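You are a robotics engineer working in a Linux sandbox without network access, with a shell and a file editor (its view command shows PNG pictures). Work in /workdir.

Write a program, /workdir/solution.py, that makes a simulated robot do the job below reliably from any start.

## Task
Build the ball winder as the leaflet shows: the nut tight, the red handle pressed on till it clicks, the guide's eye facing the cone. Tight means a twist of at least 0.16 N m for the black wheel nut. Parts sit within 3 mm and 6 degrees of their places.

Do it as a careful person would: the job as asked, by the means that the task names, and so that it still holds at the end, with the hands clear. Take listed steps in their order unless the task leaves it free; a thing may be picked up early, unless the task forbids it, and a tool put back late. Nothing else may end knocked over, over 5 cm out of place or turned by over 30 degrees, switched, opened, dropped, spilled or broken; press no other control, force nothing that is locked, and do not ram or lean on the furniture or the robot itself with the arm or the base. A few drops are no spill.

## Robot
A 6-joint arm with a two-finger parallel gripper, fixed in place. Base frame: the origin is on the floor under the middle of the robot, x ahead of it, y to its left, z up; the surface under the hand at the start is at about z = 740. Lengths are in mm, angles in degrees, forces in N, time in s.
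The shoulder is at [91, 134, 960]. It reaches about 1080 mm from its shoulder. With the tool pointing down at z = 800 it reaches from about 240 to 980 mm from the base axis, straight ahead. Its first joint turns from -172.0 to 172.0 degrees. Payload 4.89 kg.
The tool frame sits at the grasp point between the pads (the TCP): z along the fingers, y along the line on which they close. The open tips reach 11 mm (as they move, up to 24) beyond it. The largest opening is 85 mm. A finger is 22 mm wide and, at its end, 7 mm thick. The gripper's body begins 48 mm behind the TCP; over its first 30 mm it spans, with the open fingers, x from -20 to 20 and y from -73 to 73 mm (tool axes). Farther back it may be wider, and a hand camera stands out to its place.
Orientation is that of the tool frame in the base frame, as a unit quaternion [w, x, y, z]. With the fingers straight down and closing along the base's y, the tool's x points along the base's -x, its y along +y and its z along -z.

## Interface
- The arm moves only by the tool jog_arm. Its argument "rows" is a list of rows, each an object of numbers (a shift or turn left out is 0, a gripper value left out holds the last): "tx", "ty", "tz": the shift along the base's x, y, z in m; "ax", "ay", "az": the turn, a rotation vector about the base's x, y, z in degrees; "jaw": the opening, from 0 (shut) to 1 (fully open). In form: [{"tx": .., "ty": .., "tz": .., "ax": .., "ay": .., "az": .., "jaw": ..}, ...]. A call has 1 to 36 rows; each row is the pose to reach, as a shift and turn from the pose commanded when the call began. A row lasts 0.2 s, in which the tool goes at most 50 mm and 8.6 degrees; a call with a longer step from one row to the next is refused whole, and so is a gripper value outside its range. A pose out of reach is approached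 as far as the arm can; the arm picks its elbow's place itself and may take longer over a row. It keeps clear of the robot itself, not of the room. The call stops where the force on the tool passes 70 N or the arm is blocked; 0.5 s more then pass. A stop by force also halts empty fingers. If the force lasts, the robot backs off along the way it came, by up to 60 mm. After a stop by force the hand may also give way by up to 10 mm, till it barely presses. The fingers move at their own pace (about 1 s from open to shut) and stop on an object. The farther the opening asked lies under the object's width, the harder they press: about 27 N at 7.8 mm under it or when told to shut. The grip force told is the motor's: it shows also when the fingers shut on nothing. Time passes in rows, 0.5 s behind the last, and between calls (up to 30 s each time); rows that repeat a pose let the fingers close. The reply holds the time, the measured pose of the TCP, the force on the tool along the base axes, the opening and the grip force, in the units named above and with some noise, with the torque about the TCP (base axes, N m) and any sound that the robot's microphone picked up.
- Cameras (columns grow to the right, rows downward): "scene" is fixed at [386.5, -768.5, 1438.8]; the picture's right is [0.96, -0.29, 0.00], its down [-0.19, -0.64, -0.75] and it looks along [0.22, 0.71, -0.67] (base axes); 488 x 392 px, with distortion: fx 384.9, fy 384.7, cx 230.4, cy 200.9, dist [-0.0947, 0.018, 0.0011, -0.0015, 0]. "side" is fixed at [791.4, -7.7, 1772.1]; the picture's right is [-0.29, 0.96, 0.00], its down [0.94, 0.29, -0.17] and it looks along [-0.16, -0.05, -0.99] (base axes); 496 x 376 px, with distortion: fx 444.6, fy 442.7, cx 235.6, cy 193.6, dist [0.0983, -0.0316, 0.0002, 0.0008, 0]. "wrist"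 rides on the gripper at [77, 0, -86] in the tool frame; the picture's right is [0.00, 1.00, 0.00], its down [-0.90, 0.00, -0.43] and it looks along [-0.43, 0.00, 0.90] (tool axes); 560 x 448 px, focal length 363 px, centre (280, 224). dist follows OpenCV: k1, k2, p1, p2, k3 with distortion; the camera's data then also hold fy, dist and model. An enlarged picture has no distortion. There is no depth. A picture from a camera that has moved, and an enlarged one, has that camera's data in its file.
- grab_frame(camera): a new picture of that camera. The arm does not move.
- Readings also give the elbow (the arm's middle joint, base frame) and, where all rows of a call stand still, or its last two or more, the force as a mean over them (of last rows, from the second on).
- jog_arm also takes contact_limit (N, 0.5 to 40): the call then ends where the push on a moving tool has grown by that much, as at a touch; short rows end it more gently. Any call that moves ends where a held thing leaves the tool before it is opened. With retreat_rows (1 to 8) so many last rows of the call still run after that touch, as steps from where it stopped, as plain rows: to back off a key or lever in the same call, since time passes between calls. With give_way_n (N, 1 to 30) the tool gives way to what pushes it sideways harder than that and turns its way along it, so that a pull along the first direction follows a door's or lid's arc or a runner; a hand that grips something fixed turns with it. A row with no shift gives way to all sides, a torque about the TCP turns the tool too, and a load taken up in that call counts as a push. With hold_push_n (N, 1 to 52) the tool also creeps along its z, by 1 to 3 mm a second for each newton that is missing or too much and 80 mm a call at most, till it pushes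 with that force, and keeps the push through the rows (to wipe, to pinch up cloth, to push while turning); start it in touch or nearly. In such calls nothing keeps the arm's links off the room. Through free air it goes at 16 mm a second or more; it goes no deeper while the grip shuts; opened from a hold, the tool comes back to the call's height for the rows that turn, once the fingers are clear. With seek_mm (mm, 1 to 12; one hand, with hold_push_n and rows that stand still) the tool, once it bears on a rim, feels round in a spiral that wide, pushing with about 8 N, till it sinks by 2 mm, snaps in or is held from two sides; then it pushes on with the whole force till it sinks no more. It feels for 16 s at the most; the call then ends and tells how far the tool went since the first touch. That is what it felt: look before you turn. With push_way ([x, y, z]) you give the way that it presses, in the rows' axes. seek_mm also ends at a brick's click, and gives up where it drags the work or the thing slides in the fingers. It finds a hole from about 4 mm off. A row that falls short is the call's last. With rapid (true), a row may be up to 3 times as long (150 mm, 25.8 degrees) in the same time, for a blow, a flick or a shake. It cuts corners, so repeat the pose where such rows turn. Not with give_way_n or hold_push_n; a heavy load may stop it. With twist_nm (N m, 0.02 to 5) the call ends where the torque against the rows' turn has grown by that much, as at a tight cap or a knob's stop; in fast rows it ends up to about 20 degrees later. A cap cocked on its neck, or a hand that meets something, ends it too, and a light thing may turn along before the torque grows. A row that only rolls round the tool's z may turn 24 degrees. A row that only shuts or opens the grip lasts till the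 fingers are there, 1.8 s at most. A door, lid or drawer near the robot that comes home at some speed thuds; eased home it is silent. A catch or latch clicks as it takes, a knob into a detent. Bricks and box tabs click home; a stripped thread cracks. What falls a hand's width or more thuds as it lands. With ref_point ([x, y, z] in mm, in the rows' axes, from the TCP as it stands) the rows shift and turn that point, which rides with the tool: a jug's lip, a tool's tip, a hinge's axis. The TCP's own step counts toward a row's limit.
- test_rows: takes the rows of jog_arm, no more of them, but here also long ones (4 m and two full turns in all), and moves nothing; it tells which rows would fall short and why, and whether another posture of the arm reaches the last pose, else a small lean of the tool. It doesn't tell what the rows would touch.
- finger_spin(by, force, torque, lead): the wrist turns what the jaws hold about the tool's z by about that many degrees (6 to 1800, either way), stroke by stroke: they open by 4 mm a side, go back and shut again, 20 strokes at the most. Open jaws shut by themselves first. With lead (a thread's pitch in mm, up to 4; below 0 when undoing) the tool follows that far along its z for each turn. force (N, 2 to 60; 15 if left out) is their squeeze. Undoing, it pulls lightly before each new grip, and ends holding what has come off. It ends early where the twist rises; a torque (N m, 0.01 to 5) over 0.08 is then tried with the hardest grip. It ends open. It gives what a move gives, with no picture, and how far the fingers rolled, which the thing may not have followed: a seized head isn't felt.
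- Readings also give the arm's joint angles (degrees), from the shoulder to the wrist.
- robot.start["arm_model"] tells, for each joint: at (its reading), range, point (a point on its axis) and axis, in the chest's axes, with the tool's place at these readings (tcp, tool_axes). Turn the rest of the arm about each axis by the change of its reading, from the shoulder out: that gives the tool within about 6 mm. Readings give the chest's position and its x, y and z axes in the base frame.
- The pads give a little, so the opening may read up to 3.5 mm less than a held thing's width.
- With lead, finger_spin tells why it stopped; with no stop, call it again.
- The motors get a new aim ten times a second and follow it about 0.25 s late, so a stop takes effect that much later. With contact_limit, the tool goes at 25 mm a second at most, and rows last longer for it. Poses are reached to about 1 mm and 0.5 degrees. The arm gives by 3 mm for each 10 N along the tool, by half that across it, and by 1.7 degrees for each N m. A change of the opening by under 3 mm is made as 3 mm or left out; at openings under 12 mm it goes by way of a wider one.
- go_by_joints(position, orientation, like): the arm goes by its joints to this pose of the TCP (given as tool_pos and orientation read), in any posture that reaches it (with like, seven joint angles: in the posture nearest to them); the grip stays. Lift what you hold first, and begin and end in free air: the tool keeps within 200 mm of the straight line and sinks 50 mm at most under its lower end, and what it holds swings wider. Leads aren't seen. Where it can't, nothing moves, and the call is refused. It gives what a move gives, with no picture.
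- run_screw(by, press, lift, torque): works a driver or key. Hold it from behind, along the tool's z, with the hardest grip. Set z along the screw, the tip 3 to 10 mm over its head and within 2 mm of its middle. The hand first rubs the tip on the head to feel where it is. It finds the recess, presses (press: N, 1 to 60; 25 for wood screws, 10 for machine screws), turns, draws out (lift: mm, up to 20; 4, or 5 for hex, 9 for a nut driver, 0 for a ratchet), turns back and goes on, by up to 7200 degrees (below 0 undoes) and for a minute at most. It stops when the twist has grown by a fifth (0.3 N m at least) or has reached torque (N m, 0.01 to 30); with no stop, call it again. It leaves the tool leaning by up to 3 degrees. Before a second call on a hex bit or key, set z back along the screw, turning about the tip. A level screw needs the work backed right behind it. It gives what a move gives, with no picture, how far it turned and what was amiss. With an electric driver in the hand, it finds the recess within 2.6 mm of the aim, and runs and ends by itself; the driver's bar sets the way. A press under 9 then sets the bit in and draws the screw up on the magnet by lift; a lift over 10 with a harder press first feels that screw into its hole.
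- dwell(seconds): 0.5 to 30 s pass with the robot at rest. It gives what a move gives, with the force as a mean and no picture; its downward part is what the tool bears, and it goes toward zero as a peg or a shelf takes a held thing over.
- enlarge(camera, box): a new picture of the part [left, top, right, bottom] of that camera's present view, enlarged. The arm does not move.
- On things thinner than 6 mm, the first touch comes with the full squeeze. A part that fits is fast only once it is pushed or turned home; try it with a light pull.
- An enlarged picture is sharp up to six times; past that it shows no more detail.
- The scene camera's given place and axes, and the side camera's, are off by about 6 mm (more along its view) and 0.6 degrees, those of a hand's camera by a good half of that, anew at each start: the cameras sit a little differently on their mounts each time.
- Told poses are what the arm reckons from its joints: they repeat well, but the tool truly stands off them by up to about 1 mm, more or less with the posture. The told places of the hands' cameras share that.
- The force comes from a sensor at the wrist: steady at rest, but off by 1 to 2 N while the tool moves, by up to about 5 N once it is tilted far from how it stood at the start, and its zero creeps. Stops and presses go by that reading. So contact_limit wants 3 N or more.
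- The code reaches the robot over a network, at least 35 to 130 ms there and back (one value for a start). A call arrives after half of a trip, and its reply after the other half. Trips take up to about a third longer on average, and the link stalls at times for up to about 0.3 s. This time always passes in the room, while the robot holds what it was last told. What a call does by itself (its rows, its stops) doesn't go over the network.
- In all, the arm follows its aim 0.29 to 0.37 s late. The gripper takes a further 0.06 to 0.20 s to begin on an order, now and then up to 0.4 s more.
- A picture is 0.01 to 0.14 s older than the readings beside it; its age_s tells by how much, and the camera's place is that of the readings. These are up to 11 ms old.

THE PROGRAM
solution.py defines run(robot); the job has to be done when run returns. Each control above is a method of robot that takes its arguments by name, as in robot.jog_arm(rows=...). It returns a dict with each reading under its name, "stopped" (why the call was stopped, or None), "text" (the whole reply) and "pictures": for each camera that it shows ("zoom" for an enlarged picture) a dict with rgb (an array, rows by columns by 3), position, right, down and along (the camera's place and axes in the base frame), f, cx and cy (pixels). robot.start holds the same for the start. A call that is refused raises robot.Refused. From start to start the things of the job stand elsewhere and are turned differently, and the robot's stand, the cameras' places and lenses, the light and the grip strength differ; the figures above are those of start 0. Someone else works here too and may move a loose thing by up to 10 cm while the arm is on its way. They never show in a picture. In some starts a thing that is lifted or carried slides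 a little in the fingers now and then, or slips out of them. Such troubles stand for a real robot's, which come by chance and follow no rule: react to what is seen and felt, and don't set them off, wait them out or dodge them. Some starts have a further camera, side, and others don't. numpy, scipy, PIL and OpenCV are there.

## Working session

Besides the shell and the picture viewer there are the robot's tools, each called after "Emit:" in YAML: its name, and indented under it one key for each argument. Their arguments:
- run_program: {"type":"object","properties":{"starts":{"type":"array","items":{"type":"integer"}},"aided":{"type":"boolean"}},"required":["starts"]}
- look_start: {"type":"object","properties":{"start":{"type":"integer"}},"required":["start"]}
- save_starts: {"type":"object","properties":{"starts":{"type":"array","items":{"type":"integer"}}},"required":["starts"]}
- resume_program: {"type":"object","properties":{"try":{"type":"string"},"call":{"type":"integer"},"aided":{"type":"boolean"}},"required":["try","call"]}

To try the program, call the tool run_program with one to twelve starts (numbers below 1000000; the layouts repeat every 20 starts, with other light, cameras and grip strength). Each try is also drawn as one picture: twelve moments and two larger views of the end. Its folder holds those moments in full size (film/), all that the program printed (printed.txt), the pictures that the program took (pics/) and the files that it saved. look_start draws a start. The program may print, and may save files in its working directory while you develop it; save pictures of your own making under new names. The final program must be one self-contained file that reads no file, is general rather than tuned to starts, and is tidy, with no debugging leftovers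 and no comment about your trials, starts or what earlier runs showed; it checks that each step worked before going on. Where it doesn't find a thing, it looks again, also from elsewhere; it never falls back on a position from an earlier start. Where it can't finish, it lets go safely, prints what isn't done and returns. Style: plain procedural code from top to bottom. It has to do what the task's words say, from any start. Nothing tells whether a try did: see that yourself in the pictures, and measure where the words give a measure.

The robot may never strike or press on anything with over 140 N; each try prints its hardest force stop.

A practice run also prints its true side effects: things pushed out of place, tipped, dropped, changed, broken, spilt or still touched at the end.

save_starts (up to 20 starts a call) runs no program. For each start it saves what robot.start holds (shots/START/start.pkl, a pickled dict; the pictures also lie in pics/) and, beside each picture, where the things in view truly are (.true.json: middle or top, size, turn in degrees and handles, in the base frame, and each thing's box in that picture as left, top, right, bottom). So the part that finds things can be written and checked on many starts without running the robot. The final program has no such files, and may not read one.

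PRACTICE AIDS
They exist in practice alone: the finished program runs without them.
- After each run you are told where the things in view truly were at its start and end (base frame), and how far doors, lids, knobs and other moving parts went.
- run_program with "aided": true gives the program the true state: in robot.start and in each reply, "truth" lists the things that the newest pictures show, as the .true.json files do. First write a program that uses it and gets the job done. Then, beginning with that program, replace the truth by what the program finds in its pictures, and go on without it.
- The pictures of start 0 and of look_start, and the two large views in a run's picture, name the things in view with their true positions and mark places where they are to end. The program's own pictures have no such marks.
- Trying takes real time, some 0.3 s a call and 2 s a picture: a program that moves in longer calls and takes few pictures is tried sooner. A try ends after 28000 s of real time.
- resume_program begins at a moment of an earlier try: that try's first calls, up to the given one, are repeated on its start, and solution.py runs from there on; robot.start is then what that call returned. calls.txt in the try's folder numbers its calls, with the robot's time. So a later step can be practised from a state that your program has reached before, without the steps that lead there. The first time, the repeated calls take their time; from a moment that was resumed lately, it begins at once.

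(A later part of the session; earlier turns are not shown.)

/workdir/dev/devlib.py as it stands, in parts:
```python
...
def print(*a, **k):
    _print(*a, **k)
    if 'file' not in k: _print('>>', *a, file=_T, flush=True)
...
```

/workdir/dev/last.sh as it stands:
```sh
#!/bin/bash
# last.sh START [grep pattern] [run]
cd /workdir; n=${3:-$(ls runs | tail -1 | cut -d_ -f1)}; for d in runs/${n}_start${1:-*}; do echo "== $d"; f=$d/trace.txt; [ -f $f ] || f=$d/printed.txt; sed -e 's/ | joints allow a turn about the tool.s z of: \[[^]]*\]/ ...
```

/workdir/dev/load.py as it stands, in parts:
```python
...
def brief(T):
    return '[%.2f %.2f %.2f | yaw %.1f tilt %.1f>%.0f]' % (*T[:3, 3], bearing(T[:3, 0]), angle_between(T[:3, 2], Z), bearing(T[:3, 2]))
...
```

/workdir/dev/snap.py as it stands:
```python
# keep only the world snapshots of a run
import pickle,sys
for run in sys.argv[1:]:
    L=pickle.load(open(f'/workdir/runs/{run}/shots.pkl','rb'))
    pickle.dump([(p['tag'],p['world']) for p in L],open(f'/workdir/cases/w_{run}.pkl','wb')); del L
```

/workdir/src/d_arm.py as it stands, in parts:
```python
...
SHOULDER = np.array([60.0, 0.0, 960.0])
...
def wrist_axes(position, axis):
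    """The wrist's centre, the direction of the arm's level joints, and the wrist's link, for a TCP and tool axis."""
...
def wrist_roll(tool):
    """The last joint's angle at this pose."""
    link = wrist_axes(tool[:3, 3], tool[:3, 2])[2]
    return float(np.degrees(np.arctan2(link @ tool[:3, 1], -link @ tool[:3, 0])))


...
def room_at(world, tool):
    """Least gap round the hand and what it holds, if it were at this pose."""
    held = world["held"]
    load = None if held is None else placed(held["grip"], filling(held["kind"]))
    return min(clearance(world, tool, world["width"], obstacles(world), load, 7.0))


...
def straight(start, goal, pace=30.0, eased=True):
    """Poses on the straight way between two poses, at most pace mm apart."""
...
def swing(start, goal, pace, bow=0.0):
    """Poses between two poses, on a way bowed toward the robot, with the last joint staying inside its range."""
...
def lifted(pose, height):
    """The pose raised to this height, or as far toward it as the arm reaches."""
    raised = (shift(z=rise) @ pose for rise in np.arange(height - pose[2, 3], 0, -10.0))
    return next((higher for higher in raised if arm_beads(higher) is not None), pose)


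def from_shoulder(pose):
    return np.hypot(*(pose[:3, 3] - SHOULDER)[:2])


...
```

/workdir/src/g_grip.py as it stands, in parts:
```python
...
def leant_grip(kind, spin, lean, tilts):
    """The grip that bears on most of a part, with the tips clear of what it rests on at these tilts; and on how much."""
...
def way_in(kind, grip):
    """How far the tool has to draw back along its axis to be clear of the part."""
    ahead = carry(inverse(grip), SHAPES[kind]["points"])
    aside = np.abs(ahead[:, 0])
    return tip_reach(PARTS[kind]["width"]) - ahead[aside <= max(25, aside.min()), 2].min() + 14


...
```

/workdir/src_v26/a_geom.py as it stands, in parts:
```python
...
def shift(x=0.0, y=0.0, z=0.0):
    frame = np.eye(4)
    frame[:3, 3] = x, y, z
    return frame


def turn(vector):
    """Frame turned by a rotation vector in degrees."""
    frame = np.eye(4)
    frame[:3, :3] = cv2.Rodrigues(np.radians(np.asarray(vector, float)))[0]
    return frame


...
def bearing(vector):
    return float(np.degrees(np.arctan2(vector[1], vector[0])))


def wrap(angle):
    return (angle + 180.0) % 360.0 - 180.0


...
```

Emit:
run_program:
  starts: [14,17,44,45,46,47,48,49,50,51]

```text
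start 14: the program ran to its end; ended at 619 s after 221 calls; force stops 0; side effects: none; picture: runs/028_start14/film.png
truly, at the start (base frame, mm): brass bush middle [160.0, 689.0, 745.0], turned 61.0 degrees; brass bush middle [218.0, 879.0, 745.0], turned -157.0 degrees; drive wheel middle [677.0, 614.0, 758.0], turned 95.0 degrees; slanted spindle head middle [49.0, 696.0, 776.0], turned 134.0 degrees; winding cone middle [127.0, 851.0, 783.0], turned 74.0 degrees; yarn guide middle [659.0, 448.0, 796.0], turned -154.0 degrees; black wheel nut middle [214.0, 501.0, 747.0], turned 171.0 degrees; red crank handle middle [483.0, 610.0, 752.0], turned -36.0 degrees; drilled offcut middle [565.0, 416.0, 751.0], turned -45.0 degrees
truly, at the end (base frame, mm): brass bush middle [294.0, 744.0, 763.0], turned 46.0 degrees; brass bush middle [356.0, 681.0, 763.0], turned -175.0 degrees; drive wheel middle [356.0, 682.0, 786.0], turned -44.0 degrees; slanted spindle head middle [294.0, 744.0, 804.0], turned -44.0 degrees; winding cone middle [283.0, 754.0, 850.0], turned 59.0 degrees; yarn guide middle [235.0, 803.0, 800.0], turned -45.0 degrees; black wheel nut middle [357.0, 682.0, 806.0], turned 172.0 degrees; red crank handle middle [386.0, 653.0, 808.0], turned -106.0 degrees; ball winder leaflet middle [512.0, 920.0, 873.0], turned -45.0 degrees
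Trouble: forced drop of bush.
Trouble: the spindle's bush is not on its place.
Trouble: forced drop of guide.
The ball winder is built.

start 17: the program ran to its end; ended at 725 s after 274 calls; force stops 0; side effects: none; picture: runs/028_start17/film.png
truly, at the start (base frame, mm): brass bush middle [861.0, 293.0, 745.0], turned -116.0 degrees; brass bush middle [813.0, 387.0, 745.0], turned -8.0 degrees; drive wheel middle [738.0, -216.0, 758.0], turned -107.0 degrees; slanted spindle head middle [554.0, 44.0, 776.0], turned -180.0 degrees; winding cone middle [727.0, 250.0, 783.0], turned -114.0 degrees; yarn guide middle [669.0, -457.0, 796.0], turned -136.0 degrees; black wheel nut middle [767.0, 80.0, 747.0], turned 72.0 degrees; red crank handle middle [454.0, -278.0, 752.0], turned -122.0 degrees
truly, at the end (base frame, mm): brass bush middle [684.0, 68.0, 763.0], turned -116.0 degrees; brass bush middle [684.0, -20.0, 763.0], turned -51.0 degrees; drive wheel middle [684.0, -20.0, 786.0], turned -92.0 degrees; slanted spindle head middle [684.0, 68.0, 804.0], turned -92.0 degrees; winding cone middle [684.0, 83.0, 850.0], turned -118.0 degrees; yarn guide middle [684.0, 152.0, 800.0], turned -90.0 degrees; black wheel nut middle [684.0, -20.0, 806.0], turned 60.0 degrees; red crank handle middle [683.0, -62.0, 808.0], turned 5.0 degrees; ball winder leaflet middle [953.0, 26.0, 873.0], turned -94.0 degrees
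Trouble: forced drop of bush.
Trouble: forced drop of wheel.
Trouble: forced drop of cone.
Trouble: forced drop of handle.
Trouble: forced drop of guide.
Trouble: the guide is not on its place.
The ball winder is built.

start 44: the program ran to its end; ended at 754 s after 270 calls; force stops 0; side effects: none; picture: runs/028_start44/film.png
truly, at the start (base frame, mm): brass bush middle [990.0, 364.0, 745.0], turned -145.0 degrees; brass bush middle [651.0, 79.0, 745.0], turned 3.0 degrees; drive wheel middle [910.0, -320.0, 758.0], turned 157.0 degrees; slanted spindle head middle [774.0, 349.0, 776.0], turned -82.0 degrees; winding cone middle [739.0, 264.0, 783.0], turned -83.0 degrees; yarn guide middle [544.0, -335.0, 796.0], turned 32.0 degrees; black wheel nut middle [534.0, 8.0, 747.0], turned -105.0 degrees; red crank handle middle [697.0, -15.0, 752.0], turned -43.0 degrees; drilled offcut middle [744.0, -355.0, 751.0], turned -90.0 degrees
truly, at the end (base frame, mm): brass bush middle [784.0, -20.0, 763.0], turned -174.0 degrees; brass bush middle [784.0, 69.0, 763.0], turned 4.0 degrees; drive wheel middle [784.0, -20.0, 786.0], turned -90.0 degrees; slanted spindle head middle [784.0, 68.0, 804.0], turned -90.0 degrees; winding cone middle [784.0, 84.0, 850.0], turned -99.0 degrees; yarn guide middle [784.0, 152.0, 800.0], turned -90.0 degrees; black wheel nut middle [784.0, -20.0, 806.0], turned -94.0 degrees; red crank handle middle [784.0, -62.0, 808.0], turned 92.0 degrees; ball winder leaflet middle [1033.0, 53.0, 873.0], turned -86.0 degrees
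Trouble: the nut is not where it was.
Trouble: forced drop of spindle.
Trouble: the guide has slipped out of the fingers.
The ball winder is built.

start 45: the program ran to its end; ended at 762 s after 290 calls; force stops 0; side effects: none; picture: runs/028_start45/film.png
truly, at the start (base frame, mm): brass bush middle [848.0, 269.0, 745.0], turned -91.0 degrees; brass bush middle [711.0, 391.0, 745.0], turned -90.0 degrees; drive wheel middle [988.0, -253.0, 758.0], turned -106.0 degrees; slanted spindle head middle [670.0, 131.0, 776.0], turned 153.0 degrees; winding cone middle [643.0, 24.0, 783.0], turned 149.0 degrees; yarn guide middle [748.0, -186.0, 796.0], turned -45.0 degrees; black wheel nut middle [575.0, -385.0, 747.0], turned 90.0 degrees; red crank handle middle [611.0, -95.0, 752.0], turned -33.0 degrees
truly, at the end (base frame, mm): brass bush middle [784.0, 69.0, 763.0], turned -105.0 degrees; brass bush middle [784.0, -20.0, 763.0], turned -117.0 degrees; drive wheel middle [784.0, -20.0, 786.0], turned -91.0 degrees; slanted spindle head middle [784.0, 69.0, 804.0], turned -89.0 degrees; winding cone middle [784.0, 84.0, 850.0], turned 66.0 degrees; yarn guide middle [784.0, 152.0, 800.0], turned -91.0 degrees; black wheel nut middle [784.0, -20.0, 806.0], turned 95.0 degrees; red crank handle middle [784.0, -62.0, 808.0], turned -117.0 degrees; ball winder leaflet middle [1062.0, 92.0, 873.0], turned -92.0 degrees
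Trouble: forced drop of bush.
Trouble: forced drop of nut.
Trouble: forced drop of spindle.
Trouble: the cone has slipped out of the fingers.
Trouble: the handle has slipped out of the fingers.
The ball winder is built.

start 46: the program ran to its end; ended at 301 s after 141 calls; force stops 0; side effects: none; picture: runs/028_start46/film.png
truly, at the start (base frame, mm): brass bush middle [461.0, 138.0, 745.0], turned 83.0 degrees; brass bush middle [616.0, 149.0, 745.0], turned -92.0 degrees; drive wheel middle [784.0, -401.0, 758.0], turned -1.0 degrees; slanted spindle head middle [907.0, 252.0, 776.0], turned 156.0 degrees; winding cone middle [727.0, 164.0, 783.0], turned 50.0 degrees; yarn guide middle [475.0, -82.0, 796.0], turned 118.0 degrees; black wheel nut middle [446.0, -420.0, 747.0], turned 25.0 degrees; red crank handle middle [703.0, -271.0, 752.0], turned -166.0 degrees
truly, at the end (base frame, mm): brass bush middle [684.0, -31.0, 763.0], turned 68.0 degrees; brass bush middle [684.0, -120.0, 763.0], turned -127.0 degrees; drive wheel middle [684.0, -120.0, 786.0], turned -90.0 degrees; slanted spindle head middle [907.0, 252.0, 776.0], turned 156.0 degrees; winding cone middle [727.0, 164.0, 783.0], turned 50.0 degrees; yarn guide middle [475.0, -82.0, 796.0], turned 118.0 degrees; black wheel nut middle [348.0, -402.0, 747.0], turned -156.0 degrees; red crank handle middle [703.0, -271.0, 752.0], turned -166.0 degrees
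Trouble: forced drop of bush.
Trouble: forced drop of nut.
Trouble: there is no clear way for the hand.
Trouble: there is no clear way for the hand.
Trouble: there is no clear way for the hand.
Trouble: there is no clear way for the hand.
Not done: nut, spindle, cone, handle, guide.

start 47: the program ran to its end; ended at 735 s after 274 calls; force stops 0; side effects: none; picture: runs/028_start47/film.png
truly, at the start (base frame, mm): brass bush middle [570.0, -131.0, 745.0], turned 84.0 degrees; brass bush middle [534.0, 171.0, 745.0], turned 24.0 degrees; drive wheel middle [912.0, -372.0, 758.0], turned 9.0 degrees; slanted spindle head middle [494.0, -77.0, 776.0], turned 150.0 degrees; winding cone middle [767.0, 272.0, 783.0], turned 26.0 degrees; yarn guide middle [640.0, -261.0, 796.0], turned 55.0 degrees; black wheel nut middle [587.0, -323.0, 747.0], turned 13.0 degrees; red crank handle middle [528.0, -276.0, 752.0], turned 171.0 degrees
truly, at the end (base frame, mm): brass bush middle [684.0, -32.0, 763.0], turned 100.0 degrees; brass bush middle [684.0, -120.0, 763.0], turned -1.0 degrees; drive wheel middle [684.0, -120.0, 786.0], turned -92.0 degrees; slanted spindle head middle [684.0, -32.0, 804.0], turned -90.0 degrees; winding cone middle [683.0, -17.0, 850.0], turned 2.0 degrees; yarn guide middle [684.0, 52.0, 800.0], turned 90.0 degrees; black wheel nut middle [684.0, -120.0, 806.0], turned 32.0 degrees; red crank handle middle [683.0, -162.0, 808.0], turned -139.0 degrees; ball winder leaflet middle [974.0, 9.0, 873.0], turned -89.0 degrees
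Trouble: forced drop of bush.
Trouble: the wheel has slipped out of the fingers.
Trouble: the spindle is not where it was.
Trouble: forced drop of cone.
Trouble: the cone has slipped out of the fingers.
The ball winder is built.

start 48: the program ran to its end; ended at 877 s after 350 calls; force stops 0; side effects: none; picture: runs/028_start48/film.png
truly, at the start (base frame, mm): brass bush middle [591.0, 68.0, 745.0], turned 159.0 degrees; brass bush middle [458.0, 38.0, 745.0], turned -147.0 degrees; drive wheel middle [713.0, -232.0, 758.0], turned -35.0 degrees; slanted spindle head middle [804.0, -35.0, 776.0], turned -56.0 degrees; winding cone middle [417.0, 180.0, 783.0], turned 145.0 degrees; yarn guide middle [776.0, -409.0, 796.0], turned 35.0 degrees; black wheel nut middle [502.0, -74.0, 747.0], turned -110.0 degrees; red crank handle middle [532.0, -278.0, 752.0], turned 20.0 degrees
truly, at the end (base frame, mm): brass bush middle [684.0, -70.0, 763.0], turned 146.0 degrees; brass bush middle [684.0, 19.0, 763.0], turned -147.0 degrees; drive wheel middle [684.0, -70.0, 786.0], turned -90.0 degrees; slanted spindle head middle [684.0, 18.0, 804.0], turned -90.0 degrees; winding cone middle [684.0, 34.0, 850.0], turned 146.0 degrees; yarn guide middle [684.0, 102.0, 800.0], turned 89.0 degrees; black wheel nut middle [684.0, -70.0, 806.0], turned -86.0 degrees; red crank handle middle [685.0, -112.0, 808.0], turned -147.0 degrees; ball winder leaflet middle [965.0, -78.0, 873.0], turned -94.0 degrees
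Trouble: forced drop of bush.
Trouble: forced drop of bush.
Trouble: the wheel's bush is not on its place.
Trouble: forced drop of wheel.
Trouble: the wheel is not on its place.
Trouble: forced drop of guide.
Trouble: the guide is not on its place.
The ball winder is built.

start 49: the program ran to its end; ended at 673 s after 246 calls; force stops 0; side effects: none; picture: runs/028_start49/film.png
truly, at the start (base frame, mm): brass bush middle [615.0, 7.0, 745.0], turned -64.0 degrees; brass bush middle [805.0, 295.0, 745.0], turned -139.0 degrees; drive wheel middle [765.0, -201.0, 758.0], turned 28.0 degrees; slanted spindle head middle [774.0, 356.0, 776.0], turned 54.0 degrees; winding cone middle [641.0, 317.0, 783.0], turned 157.0 degrees; yarn guide middle [621.0, -80.0, 796.0], turned -63.0 degrees; black wheel nut middle [882.0, 46.0, 747.0], turned 107.0 degrees; red crank handle middle [610.0, -141.0, 752.0], turned 166.0 degrees
truly, at the end (base frame, mm): brass bush middle [784.0, 69.0, 763.0], turned -48.0 degrees; brass bush middle [784.0, -20.0, 763.0], turned 167.0 degrees; drive wheel middle [784.0, -20.0, 786.0], turned -90.0 degrees; slanted spindle head middle [784.0, 68.0, 804.0], turned -91.0 degrees; winding cone middle [784.0, 83.0, 850.0], turned 145.0 degrees; yarn guide middle [783.0, 152.0, 800.0], turned -91.0 degrees; black wheel nut middle [784.0, -20.0, 806.0], turned 82.0 degrees; red crank handle middle [784.0, -62.0, 808.0], turned -152.0 degrees; ball winder leaflet middle [1053.0, 84.0, 873.0], turned -81.0 degrees
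Trouble: forced drop of bush.
Trouble: the spindle's bush is not on its place.
Trouble: forced drop of nut.
The ball winder is built.

start 50: the program ran to its end; ended at 651 s after 234 calls; force stops 0; side effects: none; picture: runs/028_start50/film.png
truly, at the start (base frame, mm): brass bush middle [596.0, 267.0, 745.0], turned 33.0 degrees; brass bush middle [687.0, 268.0, 745.0], turned 112.0 degrees; drive wheel middle [777.0, -375.0, 758.0], turned 96.0 degrees; slanted spindle head middle [792.0, 384.0, 776.0], turned -60.0 degrees; winding cone middle [500.0, 81.0, 783.0], turned 52.0 degrees; yarn guide middle [598.0, -309.0, 796.0], turned 144.0 degrees; black wheel nut middle [517.0, -94.0, 747.0], turned -99.0 degrees; red crank handle middle [596.0, 5.0, 752.0], turned 94.0 degrees
truly, at the end (base frame, mm): brass bush middle [684.0, 19.0, 763.0], turned 3.0 degrees; brass bush middle [684.0, -70.0, 763.0], turned 69.0 degrees; drive wheel middle [684.0, -70.0, 786.0], turned -88.0 degrees; slanted spindle head middle [684.0, 18.0, 804.0], turned -90.0 degrees; winding cone middle [684.0, 33.0, 850.0], turned 51.0 degrees; yarn guide middle [684.0, 102.0, 800.0], turned -90.0 degrees; black wheel nut middle [684.0, -70.0, 806.0], turned -77.0 degrees; red crank handle middle [686.0, -112.0, 808.0], turned -157.0 degrees; ball winder leaflet middle [906.0, 54.0, 873.0], turned -83.0 degrees
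Trouble: the bush is not where it was.
Trouble: forced drop of bush.
Trouble: forced drop of spindle.
Trouble: forced drop of handle.
Trouble: forced drop of guide.
The ball winder is built.

start 51: the program ran to its end; ended at 1123 s after 433 calls; force stops 0; side effects: none; picture: runs/028_start51/film.png
truly, at the start (base frame, mm): brass bush middle [643.0, -145.0, 745.0], turned 95.0 degrees; brass bush middle [525.0, 23.0, 745.0], turned 19.0 degrees; drive wheel middle [831.0, -312.0, 758.0], turned -6.0 degrees; slanted spindle head middle [866.0, 90.0, 776.0], turned 139.0 degrees; winding cone middle [858.0, 213.0, 783.0], turned 170.0 degrees; yarn guide middle [552.0, -361.0, 796.0], turned -88.0 degrees; black wheel nut middle [892.0, -76.0, 747.0], turned 130.0 degrees; red crank handle middle [576.0, -270.0, 752.0], turned 170.0 degrees
truly, at the end (base frame, mm): brass bush middle [784.0, -120.0, 763.0], turned 110.0 degrees; brass bush middle [784.0, -31.0, 763.0], turned 21.0 degrees; drive wheel middle [784.0, -120.0, 786.0], turned -88.0 degrees; slanted spindle head middle [784.0, -32.0, 804.0], turned -91.0 degrees; winding cone middle [784.0, -17.0, 850.0], turned -151.0 degrees; yarn guide middle [784.0, 52.0, 800.0], turned 90.0 degrees; black wheel nut middle [784.0, -120.0, 806.0], turned 138.0 degrees; red crank handle middle [786.0, -162.0, 808.0], turned -136.0 degrees; ball winder leaflet middle [1043.0, -2.0, 873.0], turned -93.0 degrees
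Trouble: forced drop of bush.
Trouble: forced drop of wheel.
Trouble: forced drop of spindle.
Trouble: the spindle is not where it was.
Trouble: forced drop of cone.
Trouble: the cone has slipped out of the fingers.
Trouble: forced drop of handle.
Trouble: the guide has slipped out of the fingers.
The ball winder is built.
```

```bash
cd /workdir; dev/last.sh 46 | sed -n '/FORCED nut/,$p' | grep -v free | cut -c1-200 | head -12; python3 dev/snap.py 028_start46; cat > dev/x8.py <<'E'
exec(open('/workdir/dev/load.py').read())
for tag,w in pickle.load(open('/workdir/cases/w_028_start46.pkl','rb'))[-6:]:
    print(tag,brief(w['aim']),round(wrist_roll(w['aim'])),round(from_shoulder(w['aim'])),room_at(w,w['aim']),[t['kind'] for t in w['loose']])
E
python3 dev/x8.py
```

```text
 FORCED nut [-112.46 -197.69 87.10 | yaw -14.1 tilt 0.5>-64] #41
>> Trouble: forced drop of nut.
 F: [0.0, -0.4, 0.1] | heard: thud #41
 examined nut 0.59 0.64 [348.74 -400.64 740.29 | yaw 0.0 tilt 0.0>-134] #43
 located nut 4 [ 352.26 -397.39 754.39] [347.95 -402.84 754.41 | yaw 116.1 tilt 179.5>50] 0.77 #47
 PLAN nut 43 -165 135 [345.44 -390.55 767.11 | yaw 100.7 tilt 135.3>-78] #48
>> Trouble: there is no clear way for the hand.
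 F: [-0.8, -0.5, -0.5] | mean force: [-0.78, -0.54, -0.51] #48
 PLAN nut 43 -165 135 [345.44 -390.55 767.11 | yaw 100.7 tilt 135.3>-78] #50
>> Trouble: there is no clear way for the hand.
 F: [-0.5, -0.7, 0.0] | mean force: [-0.41, -0.75, -0.18] #50
 PLAN nut 43 -165 135 [345.44 -390.55 767.11 | yaw 100.7 tilt 135.3>-78] #52
take_stock/survey [524.23 -230.90 1185.39 | yaw -104.9 tilt 154.5>-105] -107 518 200.0 ['cone', 'handle', 'guide', 'offcut', 'spindle', 'nut']
take_stock/free_places [493.88 -33.49 1148.72 | yaw -90.0 tilt 154.5>-90] -99 435 200.0 ['cone', 'handle', 'guide', 'offcut', 'spindle', 'nut']
take_stock/survey [531.91 -234.05 1185.35 | yaw -120.1 tilt 154.6>-120] -90 527 200.0 ['cone', 'handle', 'guide', 'offcut', 'spindle', 'nut']
take_stock/free_places [502.22 -34.49 1148.75 | yaw -105.0 tilt 154.5>-105] -83 444 200.0 ['cone', 'handle', 'guide', 'offcut', 'spindle', 'nut']
take_stock/survey [538.52 -239.20 1185.46 | yaw -135.0 tilt 154.4>-135] -74 535 200.0 ['cone', 'handle', 'guide', 'offcut', 'spindle', 'nut']
take_stock/free_places [510.01 -37.71 1148.73 | yaw -120.0 tilt 154.6>-120] -67 452 200.0 ['cone', 'handle', 'guide', 'offcut', 'spindle', 'nut']
```

```bash
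cd /workdir; cat > dev/x8.py <<'E'
exec(open('/workdir/dev/load.py').read())
tag,w=pickle.load(open('/workdir/cases/w_028_start46.pkl','rb'))[-5]
th=[t for t in w['loose'] if t['kind']=='nut'][0]
g=leant_grip('nut',0,135,(180,90))[0]
for spin in range(0,360,15):
    T=th['pose']@turn(spin*Z)@g
    if abs(wrap(bearing(T[:3,2])+78))<5: G=turn(spin*Z)@g; break
goal=th['pose']@G@shift(z=-way_in('nut',G)); w['width']=43
def st(tool):
    wrist, side, link = wrist_axes(tool[:3, 3], tool[:3,2]); end = wrist - 100 * link - 127 * side
    return round(np.linalg.norm(end - SHOULDER - 7 * side))
print(brief(goal),room_at(w,goal),wrist_roll(goal),from_shoulder(goal),st(goal))
last=lifted(goal,950); print(brief(last))
for p in straight(last,goal): print(brief(p),room_at(w,p),st(p))
for p in swing(w['aim'],last,45,-0.15)[::3]: print(brief(p),round(room_at(w,p)),round(from_shoulder(p)),st(p),round(wrist_roll(p)))
E
python3 dev/x8.py
```

```text
[341.60 -371.76 786.51 | yaw 100.7 tilt 135.3>-78] 15.638856541029021 10.786188005447267 466.3727144580341 231
[341.60 -371.76 950.00 | yaw 100.7 tilt 135.3>-78]
[341.60 -371.76 940.85 | yaw 100.7 tilt 135.3>-78] 163.83251895835053 235
[341.60 -371.76 917.99 | yaw 100.7 tilt 135.3>-78] 140.9677052999673 228
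[341.60 -371.76 895.12 | yaw 100.7 tilt 135.3>-78] 118.10289164158405 223
[341.60 -371.76 872.26 | yaw 100.7 tilt 135.3>-78] -100.0 221
[341.60 -371.76 849.39 | yaw 100.7 tilt 135.3>-78] -100.0 220
[341.60 -371.76 826.52 | yaw 100.7 tilt 135.3>-78] -100.0 222
[341.60 -371.76 803.66 | yaw 100.7 tilt 135.3>-78] 26.643637008051087 226
[341.60 -371.76 791.08 | yaw 100.7 tilt 135.3>-78] 17.65794488990595 230
[341.60 -371.76 786.51 | yaw 100.7 tilt 135.3>-78] 15.638856541029021 231
[494.61 -40.04 1145.68 | yaw -92.9 tilt 154.3>-90] 200 436 508 -98
[497.04 -87.81 1122.88 | yaw -114.4 tilt 152.1>-88] 200 446 478 -85
[494.13 -133.17 1100.08 | yaw -134.9 tilt 150.0>-86] 200 454 448 -72
[485.87 -176.13 1077.28 | yaw -153.4 tilt 147.8>-84] 200 461 417 -60
[472.28 -216.68 1054.49 | yaw -169.9 tilt 145.6>-83] 198 466 386 -47
[453.34 -254.82 1031.69 | yaw 174.6 tilt 143.4>-82] 177 469 353 -35
[429.05 -290.56 1008.89 | yaw 158.6 tilt 141.1>-81] 173 470 321 -22
[399.43 -323.90 986.10 | yaw 140.0 tilt 138.9>-80] 200 469 288 -9
[364.46 -354.83 963.30 | yaw 116.7 tilt 136.7>-79] 168 468 257 3
[341.60 -371.76 950.00 | yaw 100.7 tilt 135.3>-78] 173 466 239 11
```

```bash
cd /workdir && ls src dev && wc -l src/*.py && cat src/d_arm.py
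```

```text
dev:
build.sh
c_fit_old.py
cases.py
col1.py
dev_sheet.py
dev_truth.py
devlib.py
drops.py
ed.py
final.py
fitdev.py
handm.py
last.sh
lib0.py
load.py
m_base.py
m_f.py
m_parts.py
mont.py
o2.py
o3.py
o4.py
o_board.py
o_leaf.py
offs.py
ov.py
rect.py
shapefit.py
snap.py
t1.py
t2.py
t3.py
t4.py
t5.py
t6.py
t_board.py
t_col.py
t_cover.py
t_hand.py
t_hand2.py
t_hand3.py
t_loc.py
t_plan.py
tl.py
x2.py
x3.py
x4.py
x5.py
x6.py
x7.py
x8.py
x_wheel.py

src:
a_geom.py
b_kit.py
c_fit.py
d_arm.py
e_see.py
f_find.py
g_grip.py
h_job.py
y_world.py
z_run.py
   95 src/a_geom.py
  111 src/b_kit.py
  160 src/c_fit.py
  279 src/d_arm.py
  205 src/e_see.py
  304 src/f_find.py
  316 src/g_grip.py
  238 src/h_job.py
   14 src/y_world.py
   49 src/z_run.py
 1771 total
# ---------------------------------------------------------------- the arm and its hand

DOWN = np.diag([-1.0, 1.0, -1.0, 1.0])
CAMERA = shift(77, 0, -86.9) @ turn(-25.5 * Y) @ turn(90 * Z)
SHOULDER = np.array([60.0, 0.0, 960.0])
UPPER_ARM, FOREARM = 425.0, 392.0
ROLL_LIMIT = 168.0
ARM_MARGIN = 18.0
OPEN = 85.0


class Trouble(Exception):
    """A step went wrong and has to be begun again."""


def tip_reach(width):
    """How far the finger tips stand past the TCP."""
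    return float(np.interp(width, [0, 18, 28, 36, 45, 60, 85], [23.8, 24.0, 23.5, 22.8, 21.6, 18.9, 11.2]))


def beads(start, end, radius):
    count = 2 + int(np.linalg.norm(np.subtract(end, start)) / radius / 1.1)
    return np.column_stack([np.linspace(start, end, count), np.full(count, radius)])


@functools.lru_cache(maxsize=64)
def hand_beads(width):
    """The hand as spheres (x, y, z, radius) in the tool's frame."""
    half, tip = width / 2, tip_reach(width)
    finger = [beads((-9, half + y, tip - 2), (9, half + y, tip - 2), 2.0) for y in (2, 5)]
    for side in (1, -1):
        finger += [beads((7.5 * side, half + 3.5, tip - 5), (7.5 * side, half + 3.5, tip - 38), 3.6),
                   beads((4.5 * side, half + 7, tip - 12), (4.5 * side, half + 7, tip - 38), 7.0),
                   beads((6 * side, half + 9, tip - 47), (6 * side, half + 20, tip - 53), 12.5),
                   beads((6 * side, half + 20, tip - 53), (6 * side, 52, -72 - 0.3 * width), 13.5)]
    finger = np.vstack(finger)
    body = [beads((0, -22, -68), (0, 22, -68), 21), beads((0, 0, -108), (0, 0, -180), 41),
            beads((35, 0, -130), (85, 0, -105), 10), beads((86, 0, -103), (86, 0, -105), 25),
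            beads((-42, 0, -98), (-42, 0, -122), 24)]
    return np.vstack([finger, finger * [1, -1, 1, 1]] + body)


def finger_shape(width):
    """What the fingers hide from the hand's camera."""
    half, tip = width / 2, tip_reach(width)
    pad = np.vstack([oblong(-11, 11, half, half + 7, tip), oblong(-11, 11, half, half + 13.5, tip - 7),
                     oblong(-11, 11, half, half + 13.5, tip - 38)])
    links = np.vstack([oblong(-15, 15, half - 1, half + 15, tip - 36), oblong(-20, 20, half - 2, half + 34, tip - 48),
                       oblong(-20, 20, 5, 70, -75)])
    return shape([piece * [1, side, 1] for piece in (pad, links) for side in (1, -1)])


def wrist_axes(position, axis):
    """The wrist's centre, the direction of the arm's level joints, and the wrist's link, for a TCP and tool axis."""
    wrist = position - 242 * axis
    span = max(np.hypot(*(wrist - SHOULDER)[:2]), 135.0)
    swing = np.radians(bearing(wrist - SHOULDER)) - np.arcsin(134 / span)
    side = np.array([-np.sin(swing), np.cos(swing), 0.0])
    link = np.cross(axis, side)
    return wrist, side, link / max(np.linalg.norm(link), 1e-6)


def wrist_roll(tool):
    """The last joint's angle at this pose."""
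    link = wrist_axes(tool[:3, 3], tool[:3, 2])[2]
    return float(np.degrees(np.arctan2(link @ tool[:3, 1], -link @ tool[:3, 0])))


def rolled_tool(position, axis, roll):
    link = wrist_axes(position, axis)[2]
    tool = shift(*position)
    tool[:3, :3] = np.column_stack([-link, np.cross(link, axis), axis])
    return tool @ turn(roll * Z)


def arm_beads(tool, slack=0.0):
    """The wrist and forearm as spheres in the base frame; None where the pose is out of easy reach.

    slack widens the limits, for poses that are only passed through.
    """
    axis = tool[:3, 2]
    wrist, side, link = wrist_axes(tool[:3, 3], axis)
    end = wrist - 100 * link - 127 * side
    line = end - SHOULDER - 7 * side
    stretch = np.linalg.norm(line)
    if max(230 - stretch, stretch - 803, 300 * (abs(axis @ side) - 0.88), 3 * (abs(wrist_roll(tool)) - ROLL_LIMIT)) > slack:
        return None
    part = (stretch ** 2 + UPPER_ARM ** 2 - FOREARM ** 2) / (2 * stretch)
    elbow = end - line + (part * line + np.sqrt(UPPER_ARM ** 2 - part ** 2) * np.cross(line, side)) / stretch
    return np.vstack([beads(wrist + 50 * axis, wrist - 20 * axis, 46), beads(wrist, wrist - 120 * link, 46),
                      beads(wrist - 100 * link, end - 20 * side, 50), beads(end, elbow, 46)])


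def room_left(spheres, things):
    """Least gap between spheres (base frame) and things given as (shape, pose)."""
    least = 200.0
    for thing, pose in things:
        local = carry(inverse(pose), spheres[:, :3])
        near = np.linalg.norm(local - thing["middle"], axis=1) - thing["radius"] - spheres[:, 3] < least
        if near.any():
            least = min(least, (distances(thing, local[near]) - spheres[near, 3]).min())
    return least


def placed(frame, spheres):
    return np.column_stack([carry(frame, spheres[:, :3]), spheres[:, 3]])


def clearance(world, tool, width, things, load=None, slack=0.0):
    """Least gap of hand, arm and load to the things, and to the bench; both negative if out of reach."""
    arm = arm_beads(tool, slack)
    if arm is None:
        return -100.0, -100.0
    hand = placed(tool, np.vstack([hand_beads(round(width))] + ([] if load is None else [load])))
    lowest = min((hand[:, 2] - hand[:, 3]).min(), (arm[:, 2] - arm[:, 3]).min() - ARM_MARGIN)
    return room_left(np.vstack([arm, hand]), things), lowest - world["bench"]


@functools.cache
def filling(kind):
    """Spheres that fill a part."""
    thing = SHAPES[kind]
    low, high = thing["points"].min(0), thing["points"].max(0)
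    grid = np.stack(np.meshgrid(*[np.linspace(a + 4, b - 4, 2 + int((b - a) / 11)) for a, b in zip(low, high)]), -1)
    grid = grid.reshape(-1, 3)
    grid = grid[distances(thing, grid) < 1]
    return np.column_stack([grid, np.full(len(grid), 5.0)])


def room_at(world, tool):
    """Least gap round the hand and what it holds, if it were at this pose."""
    held = world["held"]
    load = None if held is None else placed(held["grip"], filling(held["kind"]))
    return min(clearance(world, tool, world["width"], obstacles(world), load, 7.0))


def obstacles(world, but=None):
    things = [(SHAPES[thing["kind"]], thing["pose"]) for thing in world["loose"] if thing is not but]
    things += [(SHAPES[thing["kind"]], thing["pose"]) for thing in world["built"].values() if thing is not but]
    if world["leaflet"] is None:
        return [(UNSEEN, shift(z=world["bench"] + 280))]
    return things + [(BOARD, world["board"]), (LEAFLET_ROOM, world["leaflet"])]


# ---------------------------------------------------------------- moving


def note(world, reply, aim=None):
    """Take the readings of a reply; aim is the pose that was commanded, if the call ran to its end."""
    w, x, y, z = reply["orientation"]
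    tool = shift(*reply["tool_pos"] + world["offset"])
    tool[:3, :3] = Rotation.from_quat([x, y, z, w]).as_matrix()
    if aim is None or reply["stopped"] or np.linalg.norm((tool - aim)[:3, 3]) > 1.5:
        aim = tool
    else:
        position = 0.8 * aim[:3, 3] + 0.2 * tool[:3, 3]
        aim = turn(0.5 * turn_between(aim, tool)) @ aim
        aim[:3, 3] = position
    world.update(tool=tool, aim=aim, width=reply["width"], reply=reply)
    world["heard"] += str(reply.get("heard", ""))
    held = world["held"]
    if held and (world["width"] < PARTS[held["kind"]]["width"] - 6 or "left the tool" in str(reply["stopped"])):
        world.update(held=None, lost=np.append((tool @ held["grip"])[:2, 3], world["bench"]))
        trace("SLIP", held["kind"], tool @ held["grip"], said(reply))
        raise Trouble(f"the {held['kind']} has slipped out of the fingers")
    return reply


def row(origin, pose):
    values = [*(pose - origin)[:3, 3] / 1000, *turn_between(origin, pose)]
    return dict(zip(("tx", "ty", "tz", "ax", "ay", "az"), map(float, values)))


def follow(world, poses, **options):
    """Run through poses, one for each row, in as many calls as that takes."""
    while True:
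        rows = []
        for pose in poses[:36]:
            if rows and np.linalg.norm(turn_between(world["aim"], pose)) > 160:
                break
            rows.append(row(world["aim"], pose))
        reply = note(world, world["robot"].jog_arm(rows=rows, **options), poses[len(rows) - 1])
        poses = poses[len(rows):]
        if "out of reach" in reply["text"]:
            raise Trouble("a pose was out of the arm's reach")
        if reply["stopped"] or not poses:
            return reply


def straight(start, goal, pace=30.0, eased=True):
    """Poses on the straight way between two poses, at most pace mm apart."""
    way, spin = (goal - start)[:3, 3], turn_between(start, goal)
    count = max(np.linalg.norm(way) / pace, np.linalg.norm(spin) / 7.0, 0.01)
    poses = []
    for share in shares(count, eased):
        pose = turn(share * spin) @ start
        pose[:3, 3] = start[:3, 3] + share * way
        poses.append(pose)
    return poses


def shares(count, eased=True):
    """Fractions of a way of count full steps, with a soft start and end."""
    steps = np.ones(int(np.ceil(count)))
    if eased:
        steps = np.concatenate([[0.4], steps, [0.55, 0.2]])
    return np.cumsum(steps) / steps.sum()


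def swing(start, goal, pace, bow=0.0):
    """Poses between two poses, on a way bowed toward the robot, with the last joint staying inside its range."""
    way, roll = (goal - start)[:3, 3], wrist_roll(start)
    rolling = wrist_roll(goal) - roll
    aside = np.cross(Z, way) * 4 * bow * np.sign(np.cross(Z, way) @ (SHOULDER - start[:3, 3]))
    tipping = np.cross(start[:3, 2], goal[:3, 2])
    tipping *= angle_between(start[:3, 2], goal[:3, 2]) / max(np.linalg.norm(tipping), 1e-9)
    count = max(np.linalg.norm(way + aside) / pace, abs(rolling) / 7.5, 0.01)
    while True:
        poses = [rolled_tool(start[:3, 3] + share * (way + (1 - share) * aside),
                             carry(turn(share * tipping), start[:3, 2]), roll + share * rolling)
                 for share in shares(count)]
        if max(np.linalg.norm(turn_between(a, b)) for a, b in zip([start] + poses, poses)) < 7.9:
            return poses
        count = count * 1.15 + 0.5


def slide(world, goal, pace=25.0):
    """Straight move through free air."""
    if follow(world, straight(world["aim"], goal, pace))["stopped"]:
        raise Trouble("the move was stopped: " + world["reply"]["stopped"])


def feel(world, goal, limit, pace=3.0, **options):
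    """Straight move that ends at a touch; tells whether it touched."""
    poses = straight(world["aim"], goal, pace, eased=False)
    return bool(follow(world, poses, contact_limit=limit, **options)["stopped"])


def lifted(pose, height):
    """The pose raised to this height, or as far toward it as the arm reaches."""
    raised = (shift(z=rise) @ pose for rise in np.arange(height - pose[2, 3], 0, -10.0))
    return next((higher for higher in raised if arm_beads(higher) is not None), pose)


def from_shoulder(pose):
    return np.hypot(*(pose[:3, 3] - SHOULDER)[:2])


def travel(world, goal):
    """Go up, across and down to the goal, at the least height that is clear; a load goes round rather than over.

    A load gets more room than the empty hand, since it may slide or tip in the fingers on the way.
    """
    start, held, room = world["aim"], world["held"], functools.partial(room_at, world)
    pace, full, bows = (45.0, 20.0, (0, -0.15, -0.3, 0.15)) if held is None else (35.0, 34.0, (0, 0.2, 0.4, -0.2))
    least = min(room(goal), 5.0) - 1
    nearest = min(430.0, from_shoulder(start), from_shoulder(goal)) - 15
    lowest = min(start[2, 3], goal[2, 3])
    if held is None and np.linalg.norm((goal - start)[:2, 3]) > 30:
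        lowest = max(lowest, world["bench"] + 150)
    for extra in np.arange(0, 500, 15.0):
        first, last = lifted(start, lowest + extra), lifted(goal, lowest + extra)
        ascent = straight(start, first) if first[2, 3] > start[2, 3] + 0.1 else []
        descent = straight(last, goal) if last[2, 3] > goal[2, 3] + 0.1 else []
        wanted = max(full - extra / 15, least)
        for across in (swing(first, last, pace, bow) for bow in bows):
            if (all(from_shoulder(pose) > nearest and room(pose) >= wanted for pose in [first] + across)
                    and all(room(pose) >= least for pose in descent)):
                if follow(world, ascent + across + descent)["stopped"]:
                    raise Trouble("the move was stopped: " + world["reply"]["stopped"])
                return
    raise Trouble("there is no clear way for the hand")


def set_jaw(world, width):
    aim = world["aim"]
    note(world, world["robot"].jog_arm(rows=[{"jaw": float(np.clip(width / OPEN, 0, 1))}]), aim)
```

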